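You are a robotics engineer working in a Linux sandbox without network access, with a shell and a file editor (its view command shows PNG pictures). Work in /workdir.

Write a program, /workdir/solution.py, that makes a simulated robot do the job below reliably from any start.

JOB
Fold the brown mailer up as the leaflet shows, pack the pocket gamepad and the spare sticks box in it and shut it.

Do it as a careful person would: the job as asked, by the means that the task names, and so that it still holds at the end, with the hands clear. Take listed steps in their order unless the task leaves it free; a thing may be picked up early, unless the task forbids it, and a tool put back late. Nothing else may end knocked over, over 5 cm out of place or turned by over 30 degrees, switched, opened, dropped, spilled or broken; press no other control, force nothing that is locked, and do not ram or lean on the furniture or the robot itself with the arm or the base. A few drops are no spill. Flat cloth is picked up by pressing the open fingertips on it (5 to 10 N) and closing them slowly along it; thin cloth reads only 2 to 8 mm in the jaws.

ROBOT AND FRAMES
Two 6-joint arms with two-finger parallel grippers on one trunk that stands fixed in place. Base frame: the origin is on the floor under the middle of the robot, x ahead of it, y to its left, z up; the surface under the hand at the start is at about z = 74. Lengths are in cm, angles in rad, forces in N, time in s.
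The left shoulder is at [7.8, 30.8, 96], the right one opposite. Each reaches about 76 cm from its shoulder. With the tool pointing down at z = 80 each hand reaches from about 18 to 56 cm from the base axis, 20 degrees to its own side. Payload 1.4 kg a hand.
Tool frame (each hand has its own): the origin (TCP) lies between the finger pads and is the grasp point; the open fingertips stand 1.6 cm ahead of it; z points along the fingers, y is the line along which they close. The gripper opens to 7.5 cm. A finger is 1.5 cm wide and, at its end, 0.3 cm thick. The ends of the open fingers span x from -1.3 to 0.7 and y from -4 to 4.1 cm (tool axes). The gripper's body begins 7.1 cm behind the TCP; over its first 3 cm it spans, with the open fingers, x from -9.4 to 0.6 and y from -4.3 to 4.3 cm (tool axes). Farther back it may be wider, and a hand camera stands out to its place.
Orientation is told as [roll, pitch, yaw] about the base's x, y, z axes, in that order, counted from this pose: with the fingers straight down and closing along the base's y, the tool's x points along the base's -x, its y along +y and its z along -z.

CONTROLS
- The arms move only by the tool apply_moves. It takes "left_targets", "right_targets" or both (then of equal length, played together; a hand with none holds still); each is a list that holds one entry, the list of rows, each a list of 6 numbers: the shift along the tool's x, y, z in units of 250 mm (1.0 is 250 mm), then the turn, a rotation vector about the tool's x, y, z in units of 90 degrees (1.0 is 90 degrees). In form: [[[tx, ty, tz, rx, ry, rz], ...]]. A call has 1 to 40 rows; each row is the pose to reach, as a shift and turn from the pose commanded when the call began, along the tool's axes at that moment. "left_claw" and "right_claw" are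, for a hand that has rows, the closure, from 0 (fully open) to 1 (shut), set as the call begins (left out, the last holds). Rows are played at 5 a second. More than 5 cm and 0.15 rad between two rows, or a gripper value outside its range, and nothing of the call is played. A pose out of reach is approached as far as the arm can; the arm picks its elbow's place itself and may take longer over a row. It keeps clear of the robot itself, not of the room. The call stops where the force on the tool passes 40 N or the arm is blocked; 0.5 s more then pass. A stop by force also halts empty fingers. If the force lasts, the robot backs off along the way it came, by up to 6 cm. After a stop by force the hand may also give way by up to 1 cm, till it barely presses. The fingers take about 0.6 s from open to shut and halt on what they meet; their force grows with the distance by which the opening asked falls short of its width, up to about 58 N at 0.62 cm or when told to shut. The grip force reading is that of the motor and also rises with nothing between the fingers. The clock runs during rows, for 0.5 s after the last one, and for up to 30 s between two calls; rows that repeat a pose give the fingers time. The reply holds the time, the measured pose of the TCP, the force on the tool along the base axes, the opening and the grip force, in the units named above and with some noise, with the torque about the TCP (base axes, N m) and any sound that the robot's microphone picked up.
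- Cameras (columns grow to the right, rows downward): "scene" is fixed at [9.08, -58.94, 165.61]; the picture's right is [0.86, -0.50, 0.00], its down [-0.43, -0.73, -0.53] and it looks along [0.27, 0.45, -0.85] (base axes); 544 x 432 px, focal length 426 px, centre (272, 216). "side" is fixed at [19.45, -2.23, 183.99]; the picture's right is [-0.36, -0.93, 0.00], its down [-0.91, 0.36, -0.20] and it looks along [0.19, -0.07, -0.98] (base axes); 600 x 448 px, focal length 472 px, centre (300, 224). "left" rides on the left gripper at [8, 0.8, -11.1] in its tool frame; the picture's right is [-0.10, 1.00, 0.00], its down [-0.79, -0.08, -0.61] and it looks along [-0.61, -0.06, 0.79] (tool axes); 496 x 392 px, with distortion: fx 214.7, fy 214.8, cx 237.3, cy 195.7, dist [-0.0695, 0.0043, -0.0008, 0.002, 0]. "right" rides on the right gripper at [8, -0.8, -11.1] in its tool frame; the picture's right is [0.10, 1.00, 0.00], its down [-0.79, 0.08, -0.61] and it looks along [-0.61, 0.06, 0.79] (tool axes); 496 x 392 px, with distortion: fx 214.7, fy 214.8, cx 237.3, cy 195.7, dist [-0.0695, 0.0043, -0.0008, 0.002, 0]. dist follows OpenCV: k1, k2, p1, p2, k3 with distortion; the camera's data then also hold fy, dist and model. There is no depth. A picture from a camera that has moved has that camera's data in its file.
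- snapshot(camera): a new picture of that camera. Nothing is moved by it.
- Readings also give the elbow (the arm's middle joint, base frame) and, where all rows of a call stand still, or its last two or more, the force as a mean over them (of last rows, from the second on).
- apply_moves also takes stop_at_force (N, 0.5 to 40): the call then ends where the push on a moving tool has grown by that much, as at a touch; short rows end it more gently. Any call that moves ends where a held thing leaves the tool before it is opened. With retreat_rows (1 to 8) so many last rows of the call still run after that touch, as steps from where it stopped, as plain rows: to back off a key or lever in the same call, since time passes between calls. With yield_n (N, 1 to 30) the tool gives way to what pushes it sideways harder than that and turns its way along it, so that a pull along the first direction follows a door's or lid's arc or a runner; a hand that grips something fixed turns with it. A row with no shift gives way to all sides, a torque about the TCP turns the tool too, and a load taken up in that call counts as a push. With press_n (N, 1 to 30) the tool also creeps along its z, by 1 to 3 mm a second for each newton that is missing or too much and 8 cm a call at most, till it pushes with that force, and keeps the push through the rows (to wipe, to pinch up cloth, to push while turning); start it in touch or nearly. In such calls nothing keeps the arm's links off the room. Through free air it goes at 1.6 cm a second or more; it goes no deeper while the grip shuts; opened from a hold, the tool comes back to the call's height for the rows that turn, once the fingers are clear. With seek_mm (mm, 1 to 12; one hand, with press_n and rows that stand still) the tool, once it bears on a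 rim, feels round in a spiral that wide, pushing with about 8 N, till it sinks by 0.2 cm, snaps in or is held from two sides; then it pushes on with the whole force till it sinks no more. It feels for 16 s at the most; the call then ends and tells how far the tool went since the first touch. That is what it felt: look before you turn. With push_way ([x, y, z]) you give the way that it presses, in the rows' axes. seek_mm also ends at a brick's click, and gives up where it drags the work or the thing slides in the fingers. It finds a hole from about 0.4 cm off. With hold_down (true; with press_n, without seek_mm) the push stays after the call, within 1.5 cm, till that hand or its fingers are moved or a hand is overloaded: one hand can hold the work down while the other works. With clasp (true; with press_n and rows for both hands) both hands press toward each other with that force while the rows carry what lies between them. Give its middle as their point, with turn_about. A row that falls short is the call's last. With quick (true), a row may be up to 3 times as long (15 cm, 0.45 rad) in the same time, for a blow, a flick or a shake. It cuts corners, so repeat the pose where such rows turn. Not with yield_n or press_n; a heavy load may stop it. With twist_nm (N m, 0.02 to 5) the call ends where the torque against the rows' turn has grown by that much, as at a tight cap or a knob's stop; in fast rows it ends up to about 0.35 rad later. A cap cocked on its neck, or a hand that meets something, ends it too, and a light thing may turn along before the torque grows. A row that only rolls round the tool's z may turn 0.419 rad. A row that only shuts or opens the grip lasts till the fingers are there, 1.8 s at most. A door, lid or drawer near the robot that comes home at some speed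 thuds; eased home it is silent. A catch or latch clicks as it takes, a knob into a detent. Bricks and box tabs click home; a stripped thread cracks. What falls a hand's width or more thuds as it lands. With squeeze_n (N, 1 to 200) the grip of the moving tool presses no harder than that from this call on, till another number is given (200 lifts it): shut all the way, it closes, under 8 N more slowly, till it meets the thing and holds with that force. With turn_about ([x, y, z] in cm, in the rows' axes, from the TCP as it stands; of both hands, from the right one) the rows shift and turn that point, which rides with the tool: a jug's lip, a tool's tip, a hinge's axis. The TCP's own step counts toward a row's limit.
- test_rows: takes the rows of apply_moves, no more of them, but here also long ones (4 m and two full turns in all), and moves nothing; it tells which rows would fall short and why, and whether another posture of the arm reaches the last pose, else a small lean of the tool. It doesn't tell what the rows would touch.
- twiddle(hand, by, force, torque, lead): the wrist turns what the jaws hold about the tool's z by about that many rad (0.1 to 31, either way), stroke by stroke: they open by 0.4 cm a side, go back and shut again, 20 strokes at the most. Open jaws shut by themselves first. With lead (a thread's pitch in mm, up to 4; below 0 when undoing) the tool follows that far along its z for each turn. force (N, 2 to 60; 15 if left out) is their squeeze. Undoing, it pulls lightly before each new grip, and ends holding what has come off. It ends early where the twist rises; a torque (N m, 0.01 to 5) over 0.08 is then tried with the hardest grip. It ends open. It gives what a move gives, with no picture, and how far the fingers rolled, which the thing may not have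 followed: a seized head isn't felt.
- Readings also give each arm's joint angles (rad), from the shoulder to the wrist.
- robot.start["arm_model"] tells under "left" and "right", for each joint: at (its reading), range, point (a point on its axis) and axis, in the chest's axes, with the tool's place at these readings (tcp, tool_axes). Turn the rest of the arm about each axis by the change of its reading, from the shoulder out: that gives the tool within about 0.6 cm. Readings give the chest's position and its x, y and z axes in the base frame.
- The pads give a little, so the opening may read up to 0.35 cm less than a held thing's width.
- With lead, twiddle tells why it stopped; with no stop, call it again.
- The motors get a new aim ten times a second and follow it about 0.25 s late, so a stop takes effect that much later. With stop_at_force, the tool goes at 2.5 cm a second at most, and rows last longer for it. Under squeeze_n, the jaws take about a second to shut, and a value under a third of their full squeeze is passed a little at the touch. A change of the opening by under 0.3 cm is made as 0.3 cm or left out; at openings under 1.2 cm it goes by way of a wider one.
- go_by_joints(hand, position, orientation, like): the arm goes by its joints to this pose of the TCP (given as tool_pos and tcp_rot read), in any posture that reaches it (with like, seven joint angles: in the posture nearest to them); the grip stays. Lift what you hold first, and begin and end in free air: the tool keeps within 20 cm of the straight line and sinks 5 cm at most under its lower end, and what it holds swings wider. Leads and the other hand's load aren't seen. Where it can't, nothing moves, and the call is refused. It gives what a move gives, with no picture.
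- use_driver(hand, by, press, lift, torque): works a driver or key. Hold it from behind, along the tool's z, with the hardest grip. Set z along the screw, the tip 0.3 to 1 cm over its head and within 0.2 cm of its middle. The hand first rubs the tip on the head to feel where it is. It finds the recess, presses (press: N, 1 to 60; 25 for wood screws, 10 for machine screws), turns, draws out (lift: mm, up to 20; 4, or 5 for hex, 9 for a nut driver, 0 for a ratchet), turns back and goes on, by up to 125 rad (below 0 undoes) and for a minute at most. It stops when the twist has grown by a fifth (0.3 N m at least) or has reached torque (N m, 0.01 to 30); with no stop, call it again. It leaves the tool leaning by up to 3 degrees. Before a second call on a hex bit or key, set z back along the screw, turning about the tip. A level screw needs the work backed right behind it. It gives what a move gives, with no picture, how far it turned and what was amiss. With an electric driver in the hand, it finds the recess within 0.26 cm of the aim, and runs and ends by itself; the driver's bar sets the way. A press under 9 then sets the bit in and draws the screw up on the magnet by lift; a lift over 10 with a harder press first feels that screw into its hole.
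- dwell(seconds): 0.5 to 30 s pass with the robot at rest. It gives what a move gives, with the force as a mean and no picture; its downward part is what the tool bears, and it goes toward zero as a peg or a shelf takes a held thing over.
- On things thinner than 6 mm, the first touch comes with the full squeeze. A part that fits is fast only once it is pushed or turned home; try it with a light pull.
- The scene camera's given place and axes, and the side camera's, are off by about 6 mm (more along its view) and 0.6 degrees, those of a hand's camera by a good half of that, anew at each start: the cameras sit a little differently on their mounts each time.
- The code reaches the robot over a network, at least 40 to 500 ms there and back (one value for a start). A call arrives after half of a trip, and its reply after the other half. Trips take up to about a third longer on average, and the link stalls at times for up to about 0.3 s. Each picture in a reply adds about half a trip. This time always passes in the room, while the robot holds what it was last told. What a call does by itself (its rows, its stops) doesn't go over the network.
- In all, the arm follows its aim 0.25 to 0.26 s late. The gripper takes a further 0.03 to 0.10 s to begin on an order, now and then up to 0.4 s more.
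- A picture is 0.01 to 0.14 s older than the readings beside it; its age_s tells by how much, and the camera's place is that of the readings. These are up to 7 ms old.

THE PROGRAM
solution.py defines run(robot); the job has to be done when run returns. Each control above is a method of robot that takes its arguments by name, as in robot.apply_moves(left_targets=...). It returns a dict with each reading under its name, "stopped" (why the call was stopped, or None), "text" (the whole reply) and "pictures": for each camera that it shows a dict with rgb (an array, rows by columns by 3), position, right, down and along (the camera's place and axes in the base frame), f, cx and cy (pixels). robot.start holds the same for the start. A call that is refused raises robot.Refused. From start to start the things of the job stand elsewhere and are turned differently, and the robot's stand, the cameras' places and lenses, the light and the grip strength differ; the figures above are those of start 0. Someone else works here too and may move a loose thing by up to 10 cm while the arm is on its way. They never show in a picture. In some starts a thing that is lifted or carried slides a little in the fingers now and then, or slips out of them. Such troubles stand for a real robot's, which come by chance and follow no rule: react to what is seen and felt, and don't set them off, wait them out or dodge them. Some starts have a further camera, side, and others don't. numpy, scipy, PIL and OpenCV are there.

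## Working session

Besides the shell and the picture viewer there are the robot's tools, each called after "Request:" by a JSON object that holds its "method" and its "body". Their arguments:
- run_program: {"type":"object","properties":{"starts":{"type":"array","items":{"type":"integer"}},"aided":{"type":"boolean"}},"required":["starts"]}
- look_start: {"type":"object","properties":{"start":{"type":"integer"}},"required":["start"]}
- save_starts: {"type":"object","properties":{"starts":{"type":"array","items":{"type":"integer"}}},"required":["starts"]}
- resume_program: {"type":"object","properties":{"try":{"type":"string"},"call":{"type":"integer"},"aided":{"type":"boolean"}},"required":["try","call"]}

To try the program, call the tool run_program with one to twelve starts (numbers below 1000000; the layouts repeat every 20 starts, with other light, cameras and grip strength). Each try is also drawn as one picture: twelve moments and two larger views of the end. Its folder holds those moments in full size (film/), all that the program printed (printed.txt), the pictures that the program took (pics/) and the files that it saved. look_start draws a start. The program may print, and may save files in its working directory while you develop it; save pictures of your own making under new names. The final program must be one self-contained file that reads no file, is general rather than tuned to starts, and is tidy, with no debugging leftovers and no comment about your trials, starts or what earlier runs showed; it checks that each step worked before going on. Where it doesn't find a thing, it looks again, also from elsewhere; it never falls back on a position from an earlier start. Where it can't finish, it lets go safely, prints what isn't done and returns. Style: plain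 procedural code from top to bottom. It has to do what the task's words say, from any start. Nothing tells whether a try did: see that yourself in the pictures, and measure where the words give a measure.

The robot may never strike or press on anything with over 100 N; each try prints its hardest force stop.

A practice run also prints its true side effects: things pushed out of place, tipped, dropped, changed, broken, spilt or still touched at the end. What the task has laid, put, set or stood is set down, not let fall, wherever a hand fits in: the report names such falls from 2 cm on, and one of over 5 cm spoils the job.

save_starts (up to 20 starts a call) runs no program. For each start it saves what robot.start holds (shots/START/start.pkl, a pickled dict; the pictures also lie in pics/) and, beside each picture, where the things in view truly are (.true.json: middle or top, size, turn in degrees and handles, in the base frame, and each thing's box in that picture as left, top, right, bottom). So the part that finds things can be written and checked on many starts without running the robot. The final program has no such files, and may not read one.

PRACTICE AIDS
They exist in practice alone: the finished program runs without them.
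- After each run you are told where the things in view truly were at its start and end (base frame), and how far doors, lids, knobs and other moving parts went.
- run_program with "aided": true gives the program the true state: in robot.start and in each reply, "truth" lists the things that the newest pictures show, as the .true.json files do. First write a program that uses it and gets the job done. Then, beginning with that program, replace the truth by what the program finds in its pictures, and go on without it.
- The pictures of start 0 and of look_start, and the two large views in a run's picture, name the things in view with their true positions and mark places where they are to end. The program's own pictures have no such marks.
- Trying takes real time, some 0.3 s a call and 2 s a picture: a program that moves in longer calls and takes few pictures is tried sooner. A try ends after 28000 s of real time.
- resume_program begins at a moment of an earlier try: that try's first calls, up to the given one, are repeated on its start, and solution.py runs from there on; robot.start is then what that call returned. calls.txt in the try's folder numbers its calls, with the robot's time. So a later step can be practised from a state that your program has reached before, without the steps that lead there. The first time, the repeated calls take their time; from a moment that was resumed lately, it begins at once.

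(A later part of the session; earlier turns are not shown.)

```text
truly, at the end (base frame, cm): brown mailer middle [37.2, 2.0, 74.1], turned -89.0 degrees; pocket gamepad middle [38.5, 2.9, 75.1], turned 92.0 degrees; brown mailer inside top [37.6, 2.0, 74.3], turned -89.0 degrees; spare sticks box middle [38.6, 1.0, 77.0], turned -88.0 degrees; brown mailer left wall top middle [36.9, 11.5, 80.5], turned to 81.6 degrees (shut 90.0, open 0.0); brown mailer right wall top middle [37.4, -7.6, 80.5], turned to 82.4 degrees (shut 90.0, open 0.0); brown mailer left outer wall middle [36.9, 11.8, 77.3], turned to 89.6 degrees (shut 90.0, open 0.0); brown mailer left inner wall middle [36.9, 11.1, 77.5], turned to 97.7 degrees (shut 90.0, open 0.0); brown mailer right outer wall middle [37.4, -7.9, 77.3], turned to 89.6 degrees (shut 90.0, open 0.0); brown mailer left lid wing middle [37.0, 10.5, 77.9], turned to 93.3 degrees (shut 90.0, open 0.0); brown mailer left front ear middle [33.7, 11.4, 77.2], turned to 89.5 degrees (shut 90.0, open 0.0); brown mailer left back ear middle [40.0, 11.5, 77.1], turned to 89.5 degrees (shut 90.0, open 0.0); brown mailer right inner wall middle [37.4, -7.2, 77.4], turned to 96.9 degrees (shut 90.0, open 0.0); brown mailer right front ear middle [34.2, -7.6, 77.2], turned to 89.5 degrees (shut 90.0, open 0.0); brown mailer right lid wing middle [37.5, -6.6, 77.9], turned to 92.3 degrees (shut 90.0, open 0.0); brown mailer right back ear middle [40.5, -7.5, 77.1], turned to 89.5 degrees (shut 90.0, open 0.0)
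truly, parts that move: brown mailer left inner wall turns from 90 (shut) to 0 (open) degrees: 0 at the start, 0 to 110.4 on the way, 97.7 at the end; brown mailer left wall top turns from 90 (shut) to 0 (open) degrees: 0 at the start, 0 to 97.7 on the way, 81.6 at the end; brown mailer right inner wall turns from 90 (shut) to 0 (open) degrees: 0 at the start, -0.1 to 104.7 on the way, 96.9 at the end; brown mailer right wall top turns from 90 (shut) to 0 (open) degrees: 0 at the start, -0.8 to 98.7 on the way, 82.4 at the end; brown mailer right outer wall turns from 90 (shut) to 0 (open) degrees: -0 at the start, -0 to 90.4 on the way, 89.6 at the end; brown mailer right front ear turns from 90 (shut) to 0 (open) degrees: -0 at the start, -27.9 to 145.7 on the way, 89.5 at the end; brown mailer right back ear turns from 90 (shut) to 0 (open) degrees: 0 at the start, -6.5 to 158.6 on the way, 89.5 at the end; brown mailer right lid wing turns from 90 (shut) to 0 (open) degrees: 0 at the start, -2.1 to 166.9 on the way, 92.3 at the end
The mailer is folded, packed and shut.

start 225: the program ran to its end; ended at 772 s after 451 calls; force stops 0; side effects: none; picture: runs/078_start225/film.png
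truly, at the start (base frame, cm): brown mailer middle [34.6, -3.9, 74.1], turned -81.0 degrees; pocket gamepad middle [52.9, 24.1, 74.8], turned 139.0 degrees; brown mailer inside top [35.0, -3.8, 74.3], turned -81.0 degrees; spare sticks box middle [51.3, -30.2, 75.0], turned -90.0 degrees; battery cell middle [51.3, -49.4, 74.9], turned -90.0 degrees; lower shell middle [53.0, -67.0, 75.8], turned -90.0 degrees; battery cell middle [55.3, -49.4, 74.9], turned -90.0 degrees; inner parts tray middle [56.5, -49.4, 74.4], turned -90.0 degrees; speaker middle [58.7, -49.4, 74.9], turned -90.0 degrees; rumble motor middle [62.1, -52.0, 75.4], turned -90.0 degrees; rumble motor middle [62.1, -46.8, 75.4], turned -90.0 degrees; direction pad middle [51.7, -81.9, 75.4], turned -90.0 degrees; brown mailer left inner wall middle [31.7, 15.8, 74.1], turned to 0.0 degrees (shut 90.0, open 0.0); brown mailer right inner wall middle [37.6, -23.6, 74.1], turned to 0.0 degrees (shut 90.0, open 0.0); brown mailer left wall top middle [32.2, 12.4, 74.1], turned to 0.0 degrees (shut 90.0, open 0.0); brown mailer right wall top middle [37.1, -20.2, 74.1], turned to 0.0 degrees (shut 90.0, open 0.0)
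truly, at the end (base frame, cm): brown mailer middle [37.7, -3.2, 74.1], turned -87.0 degrees; pocket gamepad middle [38.8, -2.6, 75.1], turned 95.0 degrees; brown mailer inside top [38.1, -3.1, 74.3], turned -87.0 degrees; spare sticks box middle [38.5, -4.3, 77.0], turned -87.0 degrees; brown mailer right wall top middle [38.2, -12.7, 80.5], turned to 82.9 degrees (shut 90.0, open 0.0); brown mailer left wall top middle [37.1, 6.3, 80.5], turned to 80.9 degrees (shut 90.0, open 0.0); brown mailer right outer wall middle [38.2, -13.0, 77.3], turned to 89.6 degrees (shut 90.0, open 0.0); brown mailer left outer wall middle [37.1, 6.7, 77.3], turned to 89.6 degrees (shut 90.0, open 0.0); brown mailer right front ear middle [35.0, -12.8, 77.2], turned to 89.5 degrees (shut 90.0, open 0.0); brown mailer left front ear middle [33.9, 6.2, 77.2], turned to 89.5 degrees (shut 90.0, open 0.0); brown mailer right inner wall middle [38.2, -12.3, 77.4], turned to 96.4 degrees (shut 90.0, open 0.0); brown mailer right lid wing middle [38.2, -11.8, 77.9], turned to 91.3 degrees (shut 90.0, open 0.0); brown mailer left inner wall middle [37.1, 6.0, 77.5], turned to 98.4 degrees (shut 90.0, open 0.0); brown mailer left lid wing middle [37.3, 5.5, 77.9], turned to 91.6 degrees (shut 90.0, open 0.0); brown mailer right back ear middle [41.3, -12.5, 77.1], turned to 89.5 degrees (shut 90.0, open 0.0); brown mailer left back ear middle [40.2, 6.5, 77.1], turned to 89.5 degrees (shut 90.0, open 0.0)
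truly, parts that move: brown mailer left inner wall turns from 90 (shut) to 0 (open) degrees: 0 at the start, 0 to 112.2 on the way, 98.4 at the end; brown mailer right inner wall turns from 90 (shut) to 0 (open) degrees: 0 at the start, 0 to 105.2 on the way, 96.4 at the end; brown mailer left wall top turns from 90 (shut) to 0 (open) degrees: 0 at the start, -0.8 to 95.3 on the way, 80.9 at the end; brown mailer right wall top turns from 90 (shut) to 0 (open) degrees: 0 at the start, 0 to 99.5 on the way, 82.9 at the end; brown mailer left outer wall turns from 90 (shut) to 0 (open) degrees: -0 at the start, -0 to 91.4 on the way, 89.6 at the end; brown mailer left front ear turns from 90 (shut) to 0 (open) degrees: -0 at the start, -32.7 to 145.9 on the way, 89.5 at the end; brown mailer left back ear turns from 90 (shut) to 0 (open) degrees: 0 at the start, -6.5 to 153.3 on the way, 89.5 at the end; brown mailer left lid wing turns from 90 (shut) to 0 (open) degrees: 0 at the start, -0.3 to 166.7 on the way, 91.6 at the end
The mailer is folded, packed and shut.

start 246: the program ran to its end; ended at 786 s after 446 calls; force stops 0; side effects: none; picture: runs/078_start246/film.png
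truly, at the start (base frame, cm): brown mailer middle [35.6, -0.5, 74.1], turned -103.0 degrees; pocket gamepad middle [49.4, 23.7, 74.8], turned -87.0 degrees; brown mailer inside top [36.0, -0.6, 74.3], turned -103.0 degrees; spare sticks box middle [54.7, -34.4, 75.0], turned -104.0 degrees; battery cell middle [51.3, -49.4, 74.9], turned -90.0 degrees; brown mailer left inner wall middle [40.0, 18.9, 74.1], turned to 0.0 degrees (shut 90.0, open 0.0); brown mailer right inner wall middle [31.1, -19.9, 74.1], turned to 0.0 degrees (shut 90.0, open 0.0); battery cell middle [55.3, -49.4, 74.9], turned -90.0 degrees; brown mailer left wall top middle [39.2, 15.6, 74.1], turned to 0.0 degrees (shut 90.0, open 0.0); brown mailer left front ear middle [29.8, 13.2, 74.1], turned to -0.0 degrees (shut 90.0, open 0.0); inner parts tray middle [56.5, -49.4, 74.4], turned -90.0 degrees; brown mailer right wall top middle [31.9, -16.5, 74.1], turned to 0.0 degrees (shut 90.0, open 0.0); brown mailer left outer wall middle [38.5, 12.2, 74.1], turned to -0.0 degrees (shut 90.0, open 0.0); speaker middle [58.7, -49.4, 74.9], turned -90.0 degrees; lower shell middle [53.0, -67.0, 75.8], turned -90.0 degrees; brown mailer right outer wall middle [32.7, -13.1, 74.1], turned to -0.0 degrees (shut 90.0, open 0.0)
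truly, at the end (base frame, cm): brown mailer middle [39.6, -3.7, 74.1], turned -91.0 degrees; pocket gamepad middle [40.7, -3.1, 75.1], turned -89.0 degrees; brown mailer inside top [40.0, -3.7, 74.3], turned -91.0 degrees; spare sticks box middle [40.6, -4.7, 77.0], turned -89.0 degrees; brown mailer right wall top middle [39.4, -13.2, 80.5], turned to 81.7 degrees (shut 90.0, open 0.0); brown mailer left wall top middle [39.8, 5.8, 80.5], turned to 81.0 degrees (shut 90.0, open 0.0); brown mailer right outer wall middle [39.4, -13.5, 77.3], turned to 89.6 degrees (shut 90.0, open 0.0); brown mailer right front ear middle [36.3, -13.1, 77.2], turned to 89.5 degrees (shut 90.0, open 0.0); brown mailer right inner wall middle [39.4, -12.8, 77.5], turned to 97.6 degrees (shut 90.0, open 0.0); brown mailer right lid wing middle [39.6, -12.3, 77.9], turned to 92.1 degrees (shut 90.0, open 0.0); brown mailer left outer wall middle [39.8, 6.2, 77.3], turned to 89.6 degrees (shut 90.0, open 0.0); brown mailer right back ear middle [42.5, -13.2, 77.1], turned to 89.5 degrees (shut 90.0, open 0.0); brown mailer left front ear middle [36.6, 5.9, 77.2], turned to 89.5 degrees (shut 90.0, open 0.0); brown mailer left inner wall middle [39.8, 5.5, 77.5], turned to 98.3 degrees (shut 90.0, open 0.0); brown mailer left lid wing middle [39.9, 4.9, 77.9], turned to 91.8 degrees (shut 90.0, open 0.0); brown mailer left back ear middle [42.9, 5.8, 77.1], turned to 89.5 degrees (shut 90.0, open 0.0)
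truly, parts that move: brown mailer left inner wall turns from 90 (shut) to 0 (open) degrees: 0 at the start, 0 to 111.2 on the way, 98.3 at the end; brown mailer right inner wall turns from 90 (shut) to 0 (open) degrees: 0 at the start, -0.1 to 109.8 on the way, 97.6 at the end; brown mailer left wall top turns from 90 (shut) to 0 (open) degrees: 0 at the start, -0.8 to 98.2 on the way, 81 at the end; brown mailer left front ear turns from 90 (shut) to 0 (open) degrees: -0 at the start, -27.9 to 147.3 on the way, 89.5 at the end; brown mailer right wall top turns from 90 (shut) to 0 (open) degrees: 0 at the start, 0 to 98.8 on the way, 81.7 at the end; brown mailer left outer wall turns from 90 (shut) to 0 (open) degrees: -0 at the start, -0 to 90.7 on the way, 89.6 at the end; brown mailer right outer wall turns from 90 (shut) to 0 (open) degrees: -0 at the start, -0 to 90.4 on the way, 89.6 at the end; brown mailer front wall turns from 90 (shut) to 0 (open) degrees: 0 at the start, 0 to 147.2 on the way, 89.2 at the end
pack the gamepad: stopped in row 2 (left hand): the held thing left the tool; the commanded pose is now the measured one; trying again
The mailer is folded, packed and shut.

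start 267: the program ran to its end; ended at 875 s after 466 calls; force stops 0; side effects: none; picture: runs/078_start267/film.png
truly, at the start (base frame, cm): brown mailer middle [24.5, 4.5, 74.1], turned -97.0 degrees; pocket gamepad middle [39.0, 28.8, 74.8], turned -94.0 degrees; brown mailer inside top [24.9, 4.5, 74.3], turned -97.0 degrees; spare sticks box middle [42.5, -26.8, 75.0], turned -122.0 degrees; brown mailer right back ear middle [31.7, -8.4, 74.1], turned to 0.0 degrees (shut 90.0, open 0.0); brown mailer right lid wing middle [40.6, -8.4, 74.1], turned to 0.0 degrees (shut 90.0, open 0.0); brown mailer right outer wall middle [23.0, -8.4, 74.1], turned to -0.0 degrees (shut 90.0, open 0.0); brown mailer right wall top middle [22.6, -11.8, 74.1], turned to 0.0 degrees (shut 90.0, open 0.0); brown mailer right inner wall middle [22.2, -15.3, 74.1], turned to 0.0 degrees (shut 90.0, open 0.0); brown mailer back wall middle [33.2, 3.5, 74.1], turned to -0.0 degrees (shut 90.0, open 0.0); brown mailer lid middle [41.8, 2.6, 74.1], turned to -0.0 degrees (shut 90.0, open 0.0); brown mailer left outer wall middle [26.0, 17.5, 74.1], turned to -0.0 degrees (shut 90.0, open 0.0); brown mailer left wall top middle [26.4, 20.9, 74.1], turned to 0.0 degrees (shut 90.0, open 0.0); brown mailer right front ear middle [14.5, -6.4, 74.1], turned to -0.0 degrees (shut 90.0, open 0.0); brown mailer left back ear middle [34.5, 15.5, 74.1], turned to 0.0 degrees (shut 90.0, open 0.0); brown mailer left inner wall middle [26.7, 24.3, 74.1], turned to 0.0 degrees (shut 90.0, open 0.0)
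truly, at the end (base frame, cm): brown mailer middle [37.7, -0.8, 74.1], turned -92.0 degrees; pocket gamepad middle [39.0, -0.1, 75.1], turned -92.0 degrees; spare sticks box middle [38.8, -1.7, 77.0], turned -93.0 degrees; brown mailer right wall top middle [37.5, -10.3, 80.5], turned to 81.3 degrees (shut 90.0, open 0.0); brown mailer left wall top middle [38.0, 8.7, 80.5], turned to 82.2 degrees (shut 90.0, open 0.0); brown mailer right outer wall middle [37.5, -10.6, 77.3], turned to 89.6 degrees (shut 90.0, open 0.0); brown mailer right inner wall middle [37.5, -9.9, 77.5], turned to 98.0 degrees (shut 90.0, open 0.0); brown mailer right lid wing middle [37.6, -9.4, 77.9], turned to 91.7 degrees (shut 90.0, open 0.0); brown mailer right back ear middle [40.5, -10.4, 77.1], turned to 89.5 degrees (shut 90.0, open 0.0); brown mailer right front ear middle [34.3, -10.2, 77.2], turned to 89.5 degrees (shut 90.0, open 0.0); brown mailer left outer wall middle [38.0, 9.1, 77.3], turned to 89.6 degrees (shut 90.0, open 0.0); brown mailer left inner wall middle [38.0, 8.4, 77.4], turned to 97.1 degrees (shut 90.0, open 0.0); brown mailer left front ear middle [34.8, 8.8, 77.2], turned to 89.5 degrees (shut 90.0, open 0.0); brown mailer left lid wing middle [38.1, 7.8, 77.9], turned to 92.7 degrees (shut 90.0, open 0.0); brown mailer left back ear middle [41.1, 8.6, 77.1], turned to 89.5 degrees (shut 90.0, open 0.0); duster middle [55.5, 30.7, 76.1], its own corners [[52.4, 27.1, 74.1], [59.0, 21.8, 74.1], [50.4, 25.6, 74.1], [62.3, 34.4, 74.1]], 18% lying open
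truly, parts that move: brown mailer right back ear turns from 90 (shut) to 0 (open) degrees: 0 at the start, -6.6 to 155.6 on the way, 89.5 at the end; brown mailer right lid wing turns from 90 (shut) to 0 (open) degrees: 0 at the start, -0.8 to 166.8 on the way, 91.7 at the end; brown mailer right outer wall turns from 90 (shut) to 0 (open) degrees: -0 at the start, -0 to 90.4 on the way, 89.6 at the end; brown mailer right wall top turns from 90 (shut) to 0 (open) degrees: 0 at the start, 0 to 99.1 on the way, 81.3 at the end; brown mailer right inner wall turns from 90 (shut) to 0 (open) degrees: 0 at the start, -0.1 to 111.1 on the way, 98 at the end; brown mailer back wall turns from 90 (shut) to 0 (open) degrees: -0 at the start, -0 to 92.9 on the way, 91.1 at the end; brown mailer lid turns from 90 (shut) to 0 (open) degrees: -0 at the start, -33.8 to 91.3 on the way, 91 at the end; brown mailer left outer wall turns from 90 (shut) to 0 (open) degrees: -0 at the start, -0 to 90.4 on the way, 89.6 at the end
The mailer is folded, packed and shut.

start 288: the program ran to its end; ended at 785 s after 465 calls; force stops 0; side effects: none; picture: runs/078_start288/film.png
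truly, at the start (base frame, cm): brown mailer middle [30.5, -8.3, 74.1], turned -78.0 degrees; pocket gamepad middle [45.3, 20.2, 74.8], turned 141.0 degrees; brown mailer inside top [30.9, -8.3, 74.3], turned -78.0 degrees; spare sticks box middle [45.1, -37.2, 75.0], turned -70.0 degrees; brown mailer right wall top middle [34.0, -24.4, 74.1], turned to 0.0 degrees (shut 90.0, open 0.0); brown mailer right inner wall middle [34.8, -27.8, 74.1], turned to 0.0 degrees (shut 90.0, open 0.0); brown mailer right outer wall middle [33.3, -21.0, 74.1], turned to -0.0 degrees (shut 90.0, open 0.0); brown mailer right back ear middle [41.5, -18.2, 74.1], turned to 0.0 degrees (shut 90.0, open 0.0); brown mailer right front ear middle [24.6, -21.9, 74.1], turned to -0.0 degrees (shut 90.0, open 0.0); brown mailer right lid wing middle [50.0, -15.4, 74.1], turned to 0.0 degrees (shut 90.0, open 0.0); brown mailer back wall middle [39.1, -6.4, 74.1], turned to -0.0 degrees (shut 90.0, open 0.0); brown mailer front wall middle [21.9, -10.2, 74.1], turned to 0.0 degrees (shut 90.0, open 0.0); brown mailer lid middle [47.6, -4.6, 74.1], turned to -0.0 degrees (shut 90.0, open 0.0); brown mailer tuck flap middle [55.6, -2.8, 74.1], turned to -0.0 degrees (shut 90.0, open 0.0); battery cell middle [46.3, -54.4, 74.9], turned -90.0 degrees; brown mailer left back ear middle [36.4, 5.2, 74.1], turned to 0.0 degrees (shut 90.0, open 0.0)
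truly, at the end (base frame, cm): brown mailer middle [39.7, -5.5, 74.1], turned -88.0 degrees; pocket gamepad middle [41.3, -5.1, 75.1], turned 96.0 degrees; brown mailer inside top [40.1, -5.5, 74.3], turned -88.0 degrees; brown mailer left wall top middle [39.4, 4.0, 80.5], turned to 84.0 degrees (shut 90.0, open 0.0); brown mailer right wall top middle [40.0, -15.0, 80.5], turned to 81.4 degrees (shut 90.0, open 0.0); brown mailer left outer wall middle [39.4, 4.3, 77.3], turned to 89.6 degrees (shut 90.0, open 0.0); brown mailer left front ear middle [36.2, 3.9, 77.2], turned to 89.5 degrees (shut 90.0, open 0.0); brown mailer left inner wall middle [39.4, 3.6, 77.4], turned to 95.3 degrees (shut 90.0, open 0.0); brown mailer right outer wall middle [40.0, -15.3, 77.3], turned to 89.6 degrees (shut 90.0, open 0.0); brown mailer left lid wing middle [39.5, 3.1, 77.9], turned to 91.4 degrees (shut 90.0, open 0.0); brown mailer right front ear middle [36.8, -15.1, 77.2], turned to 89.5 degrees (shut 90.0, open 0.0); brown mailer left back ear middle [42.5, 4.1, 77.1], turned to 89.5 degrees (shut 90.0, open 0.0); brown mailer right inner wall middle [40.0, -14.6, 77.5], turned to 97.9 degrees (shut 90.0, open 0.0); brown mailer right lid wing middle [40.1, -14.1, 77.9], turned to 92.0 degrees (shut 90.0, open 0.0); brown mailer right back ear middle [43.1, -14.9, 77.1], turned to 89.5 degrees (shut 90.0, open 0.0); brown mailer lid middle [39.7, -5.5, 80.2], turned to 91.3 degrees (shut 90.0, open 0.0)
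truly, parts that move: brown mailer right wall top turns from 90 (shut) to 0 (open) degrees: 0 at the start, 0 to 99.4 on the way, 81.4 at the end; brown mailer right inner wall turns from 90 (shut) to 0 (open) degrees: 0 at the start, 0 to 112 on the way, 97.9 at the end; brown mailer right outer wall turns from 90 (shut) to 0 (open) degrees: -0 at the start, -0 to 90.7 on the way, 89.6 at the end; brown mailer right back ear turns from 90 (shut) to 0 (open) degrees: 0 at the start, -0.8 to 151.2 on the way, 89.5 at the end; brown mailer right front ear turns from 90 (shut) to 0 (open) degrees: -0 at the start, -28 to 147.9 on the way, 89.5 at the end; brown mailer right lid wing turns from 90 (shut) to 0 (open) degrees: 0 at the start, -1.5 to 168.3 on the way, 92 at the end; brown mailer back wall turns from 90 (shut) to 0 (open) degrees: -0 at the start, -0 to 93.2 on the way, 91.1 at the end; brown mailer front wall turns from 90 (shut) to 0 (open) degrees: 0 at the start, 0 to 147.3 on the way, 89.2 at the end
The mailer is folded, packed and shut.

start 309: the program ran to its end; ended at 802 s after 442 calls; force stops 0; side effects: none; picture: runs/078_start309/film.png
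truly, at the start (base frame, cm): brown mailer middle [33.0, -2.5, 74.1], turned -67.0 degrees; pocket gamepad middle [54.3, 24.2, 74.8], turned 72.0 degrees; brown mailer inside top [33.3, -2.4, 74.3], turned -67.0 degrees; spare sticks box middle [53.6, -34.3, 75.0], turned -108.0 degrees; brown mailer right front ear middle [29.6, -16.9, 74.1], turned to -0.0 degrees (shut 90.0, open 0.0); brown mailer right outer wall middle [38.0, -14.5, 74.1], turned to -0.0 degrees (shut 90.0, open 0.0); brown mailer right wall top middle [39.3, -17.7, 74.1], turned to 0.0 degrees (shut 90.0, open 0.0); brown mailer front wall middle [24.9, -5.9, 74.1], turned to 0.0 degrees (shut 90.0, open 0.0); brown mailer right inner wall middle [40.7, -20.9, 74.1], turned to 0.0 degrees (shut 90.0, open 0.0); brown mailer right back ear middle [45.6, -10.2, 74.1], turned to 0.0 degrees (shut 90.0, open 0.0); brown mailer back wall middle [41.1, 0.9, 74.1], turned to -0.0 degrees (shut 90.0, open 0.0); brown mailer left front ear middle [20.3, 5.2, 74.1], turned to -0.0 degrees (shut 90.0, open 0.0); brown mailer left outer wall middle [27.9, 9.5, 74.1], turned to -0.0 degrees (shut 90.0, open 0.0); brown mailer right lid wing middle [53.3, -5.9, 74.1], turned to 0.0 degrees (shut 90.0, open 0.0); brown mailer lid middle [49.0, 4.2, 74.1], turned to -0.0 degrees (shut 90.0, open 0.0); brown mailer left back ear middle [36.3, 11.9, 74.1], turned to 0.0 degrees (shut 90.0, open 0.0)
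truly, at the end (base frame, cm): brown mailer middle [39.3, -4.4, 74.1], turned -91.0 degrees; pocket gamepad middle [40.7, -3.6, 75.1], turned 91.0 degrees; spare sticks box middle [40.6, -5.1, 77.0], turned -91.0 degrees; brown mailer left wall top middle [39.4, 5.2, 80.5], turned to 80.8 degrees (shut 90.0, open 0.0); brown mailer right wall top middle [39.1, -13.9, 80.5], turned to 81.9 degrees (shut 90.0, open 0.0); brown mailer left outer wall middle [39.4, 5.5, 77.3], turned to 89.6 degrees (shut 90.0, open 0.0); brown mailer left front ear middle [36.2, 5.2, 77.2], turned to 89.5 degrees (shut 90.0, open 0.0); brown mailer left inner wall middle [39.4, 4.8, 77.5], turned to 98.5 degrees (shut 90.0, open 0.0); brown mailer left lid wing middle [39.5, 4.3, 77.9], turned to 91.2 degrees (shut 90.0, open 0.0); brown mailer right outer wall middle [39.1, -14.2, 77.3], turned to 89.6 degrees (shut 90.0, open 0.0); brown mailer right inner wall middle [39.1, -13.5, 77.4], turned to 97.4 degrees (shut 90.0, open 0.0); brown mailer right front ear middle [35.9, -13.8, 77.2], turned to 89.5 degrees (shut 90.0, open 0.0); brown mailer right lid wing middle [39.2, -12.9, 77.9], turned to 92.6 degrees (shut 90.0, open 0.0); brown mailer right back ear middle [42.2, -13.9, 77.1], turned to 89.5 degrees (shut 90.0, open 0.0); brown mailer lid middle [39.3, -4.4, 80.2], turned to 91.3 degrees (shut 90.0, open 0.0); brown mailer front wall middle [33.6, -4.3, 77.3], turned to 89.2 degrees (shut 90.0, open 0.0)
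truly, parts that move: brown mailer right front ear turns from 90 (shut) to 0 (open) degrees: -0 at the start, -27.9 to 149 on the way, 89.5 at the end; brown mailer right outer wall turns from 90 (shut) to 0 (open) degrees: -0 at the start, -0 to 90.4 on the way, 89.6 at the end; brown mailer right wall top turns from 90 (shut) to 0 (open) degrees: 0 at the start, 0 to 100.1 on the way, 81.9 at the end; brown mailer front wall turns from 90 (shut) to 0 (open) degrees: 0 at the start, 0 to 147 on the way, 89.2 at the end; brown mailer right inner wall turns from 90 (shut) to 0 (open) degrees: 0 at the start, -0.1 to 109 on the way, 97.4 at the end; brown mailer right back ear turns from 90 (shut) to 0 (open) degrees: 0 at the start, -1.8 to 153 on the way, 89.5 at the end; brown mailer back wall turns from 90 (shut) to 0 (open) degrees: -0 at the start, -0 to 94.4 on the way, 91.1 at the end; brown mailer left front ear turns from 90 (shut) to 0 (open) degrees: -0 at the start, -27.9 to 149.4 on the way, 89.5 at the end
The mailer is folded, packed and shut.

start 330: the program ran to its end; ended at 946 s after 574 calls; force stops 3, the hardest at 43 N; side effects: none; picture: runs/078_start330/film.png
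truly, at the start (base frame, cm): brown mailer middle [34.0, 16.7, 74.1], turned -83.0 degrees; pocket gamepad middle [45.3, 39.8, 74.8], turned -54.0 degrees; brown mailer inside top [34.4, 16.8, 74.3], turned -83.0 degrees; spare sticks box middle [47.5, -12.3, 75.0], turned -97.0 degrees; battery cell middle [46.3, -34.4, 74.9], turned -90.0 degrees; battery cell middle [50.3, -34.4, 74.9], turned -90.0 degrees; inner parts tray middle [51.5, -34.4, 74.4], turned -90.0 degrees; lower shell middle [48.1, -52.0, 75.8], turned -90.0 degrees; speaker middle [53.7, -34.4, 74.9], turned -90.0 degrees; rumble motor middle [57.1, -37.0, 75.4], turned -90.0 degrees; rumble motor middle [57.1, -31.8, 75.4], turned -90.0 degrees; brown mailer left inner wall middle [31.7, 36.5, 74.1], turned to 0.0 degrees (shut 90.0, open 0.0); brown mailer left wall top middle [32.1, 33.1, 74.1], turned to 0.0 degrees (shut 90.0, open 0.0); direction pad middle [46.7, -66.9, 75.4], turned -90.0 degrees; brown mailer left outer wall middle [32.5, 29.6, 74.1], turned to -0.0 degrees (shut 90.0, open 0.0); brown mailer left front ear middle [24.0, 27.6, 74.1], turned to -0.0 degrees (shut 90.0, open 0.0)
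truly, at the end (base frame, cm): brown mailer middle [38.2, 6.3, 74.1], turned -88.0 degrees; pocket gamepad middle [39.4, 6.9, 75.1], turned -88.0 degrees; brown mailer inside top [38.6, 6.3, 74.3], turned -88.0 degrees; spare sticks box middle [39.7, 5.6, 77.0], turned -89.0 degrees; brown mailer left wall top middle [37.9, 15.8, 80.5], turned to 88.8 degrees (shut 90.0, open 0.0); brown mailer right wall top middle [38.6, -3.3, 80.5], turned to 81.6 degrees (shut 90.0, open 0.0); brown mailer left outer wall middle [37.9, 16.1, 77.3], turned to 89.6 degrees (shut 90.0, open 0.0); brown mailer left front ear middle [34.7, 15.7, 77.2], turned to 89.5 degrees (shut 90.0, open 0.0); brown mailer left lid wing middle [38.0, 14.9, 78.0], turned to 91.5 degrees (shut 90.0, open 0.0); brown mailer left inner wall middle [37.9, 15.4, 77.4], turned to 90.6 degrees (shut 90.0, open 0.0); brown mailer left back ear middle [41.0, 15.9, 77.1], turned to 89.5 degrees (shut 90.0, open 0.0); brown mailer right outer wall middle [38.6, -3.6, 77.3], turned to 89.6 degrees (shut 90.0, open 0.0); brown mailer right inner wall middle [38.6, -2.9, 77.5], turned to 97.7 degrees (shut 90.0, open 0.0); brown mailer right lid wing middle [38.6, -2.4, 77.9], turned to 91.2 degrees (shut 90.0, open 0.0); brown mailer right front ear middle [35.4, -3.4, 77.2], turned to 89.5 degrees (shut 90.0, open 0.0); brown mailer right back ear middle [41.6, -3.1, 77.1], turned to 89.5 degrees (shut 90.0, open 0.0)
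truly, parts that move: brown mailer left inner wall turns from 90 (shut) to 0 (open) degrees: 0 at the start, 0 to 112.4 on the way, 90.6 at the end; brown mailer left wall top turns from 90 (shut) to 0 (open) degrees: 0 at the start, 0 to 97 on the way, 88.8 at the end; brown mailer left outer wall turns from 90 (shut) to 0 (open) degrees: -0 at the start, -0 to 90.5 on the way, 89.6 at the end; brown mailer left front ear turns from 90 (shut) to 0 (open) degrees: -0 at the start, -29.3 to 146.2 on the way, 89.5 at the end; brown mailer right inner wall turns from 90 (shut) to 0 (open) degrees: 0 at the start, -25.1 to 109.1 on the way, 97.7 at the end; brown mailer right wall top turns from 90 (shut) to 0 (open) degrees: 0 at the start, -34.6 to 105.1 on the way, 81.6 at the end; brown mailer right front ear turns from 90 (shut) to 0 (open) degrees: -0 at the start, -29.3 to 146.8 on the way, 89.5 at the end; brown mailer right outer wall turns from 90 (shut) to 0 (open) degrees: -0 at the start, -0 to 90.6 on the way, 89.6 at the end
latch the left side wall: stopped in row 2 (left hand): the force on the tool passed its limit at 40 N (the readings are from after the stop); the commanded pose is now the measured one; trying again
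latch the right side wall: stopped in row 6 (right hand): the force on the tool passed its limit at 40 N (the readings are from after the stop); the commanded pose is now the measured one; trying again
latch the right side wall: stopped in row 6 (right hand): the force on the tool passed its limit at 43 N (the readings are from after the stop); the commanded pose is now the measured one; trying again
The mailer is folded, packed and shut.
```

```bash
cd /workdir && ls && ls src && wc -l src/* solution.py && cp -r src old/src_v8 && cp solution.py old/solution_078.py && cat mk.sh && ls runs/078_start116 runs/078_start116/pics | head -120
```

```text
__pycache__
geo.py
lib0.py
lib1.py
m.sh
mk.sh
mock.py
mont.py
off.py
old
pics
plan.py
pr.sh
runs
shots
solution.py
src
st.py
start0
t
arm.py
dbg.py
empty.py
job.py
model.py
saved.py
see.py
   325 src/arm.py
   200 src/dbg.py
     1 src/empty.py
   734 src/job.py
    80 src/model.py
     3 src/saved.py
   295 src/see.py
  1434 solution.py
  3072 total
#!/bin/bash
# mk.sh final | mk.sh SHADOW STOP [extra files]
cd /workdir
if [ "$1" = final ]; then cat src/arm.py src/model.py src/see.py src/job.py > solution.py
else
sh=$1; st=$2; shift; shift
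(cat src/arm.py src/model.py src/see.py src/job.py src/dbg.py src/saved.py; echo "SHADOW, STOP = $sh, $st"; for f in "$@"; do cat $f; done) > solution.py
fi
python3 -m py_compile solution.py; date
runs/078_start116:
calls.txt
film
film.png
pics
printed.txt
solution.py

runs/078_start116/pics:
000_left.json
000_left.png
000_right.json
000_right.png
000_scene.json
000_scene.png
000_side.json
000_side.png
004_left.json
004_left.png
005_right.json
005_right.png
010_left.json
010_left.png
014_left.json
014_left.png
017_left.json
017_left.png
021_left.json
021_left.png
024_left.json
024_left.png
028_left.json
028_left.png
031_left.json
031_left.png
036_right.json
036_right.png
040_right.json
040_right.png
043_right.json
043_right.png
047_right.json
047_right.png
050_right.json
050_right.png
054_right.json
054_right.png
057_right.json
057_right.png
062_left.json
062_left.png
063_right.json
063_right.png
067_left.json
067_left.png
068_right.json
068_right.png
081_left.json
081_left.png
082_right.json
082_right.png
094_left.json
094_left.png
095_right.json
095_right.png
110_left.json
110_left.png
111_right.json
111_right.png
128_left.json
128_left.png
129_right.json
129_right.png
141_left.json
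141_left.png
142_right.json
142_right.png
157_left.json
157_left.png
158_right.json
158_right.png
172_left.json
172_left.png
173_right.json
173_right.png
187_left.json
187_left.png
188_right.json
188_right.png
203_left.json
203_left.png
204_right.json
204_right.png
219_left.json
219_left.png
220_right.json
220_right.png
229_right.json
229_right.png
241_right.json
241_right.png
249_left.json
249_left.png
250_right.json
250_right.png
259_left.json
259_left.png
271_left.json
271_left.png
303_left.json
303_left.png
310_left.json
310_left.png
311_right.json
311_right.png
320_right.json
320_right.png
345_right.json
345_right.png
353_left.json
```

```bash
cd /workdir && cat runs/078_start116/printed.txt; tail -30 runs/078_start116/calls.txt
```

```text
lift the front wall: stopped in row 3 (left hand): the force on the tool passed its limit at 40 N (the readings are from after the stop); the commanded pose is now the measured one; trying again
pack the gamepad: stopped in row 22 (left hand): the held thing left the tool; the commanded pose is now the measured one; trying again
Stopped: the gamepad wasn't found. Still to do: pack it, shut it.
338 624.6 s apply_moves
339 629.2 s apply_moves
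340 630.6 s apply_moves
341 632.2 s apply_moves
342 633.4 s apply_moves
343 635.4 s apply_moves
344 640.6 s apply_moves
345 641.8 s dwell
346 642.1 s snapshot
347 642.5 s snapshot
348 644.8 s apply_moves
349 646.0 s dwell
350 646.2 s snapshot
351 646.6 s snapshot
352 648.7 s apply_moves
353 650.0 s dwell
354 650.2 s snapshot
355 650.6 s snapshot
356 652.8 s apply_moves
357 654.1 s dwell
358 654.3 s snapshot
359 654.7 s snapshot
360 656.1 s apply_moves
361 657.5 s apply_moves
362 659.1 s apply_moves
363 660.0 s go_by_joints
364 661.2 s apply_moves
365 662.6 s apply_moves
366 664.1 s apply_moves
367 665.1 s go_by_joints
```

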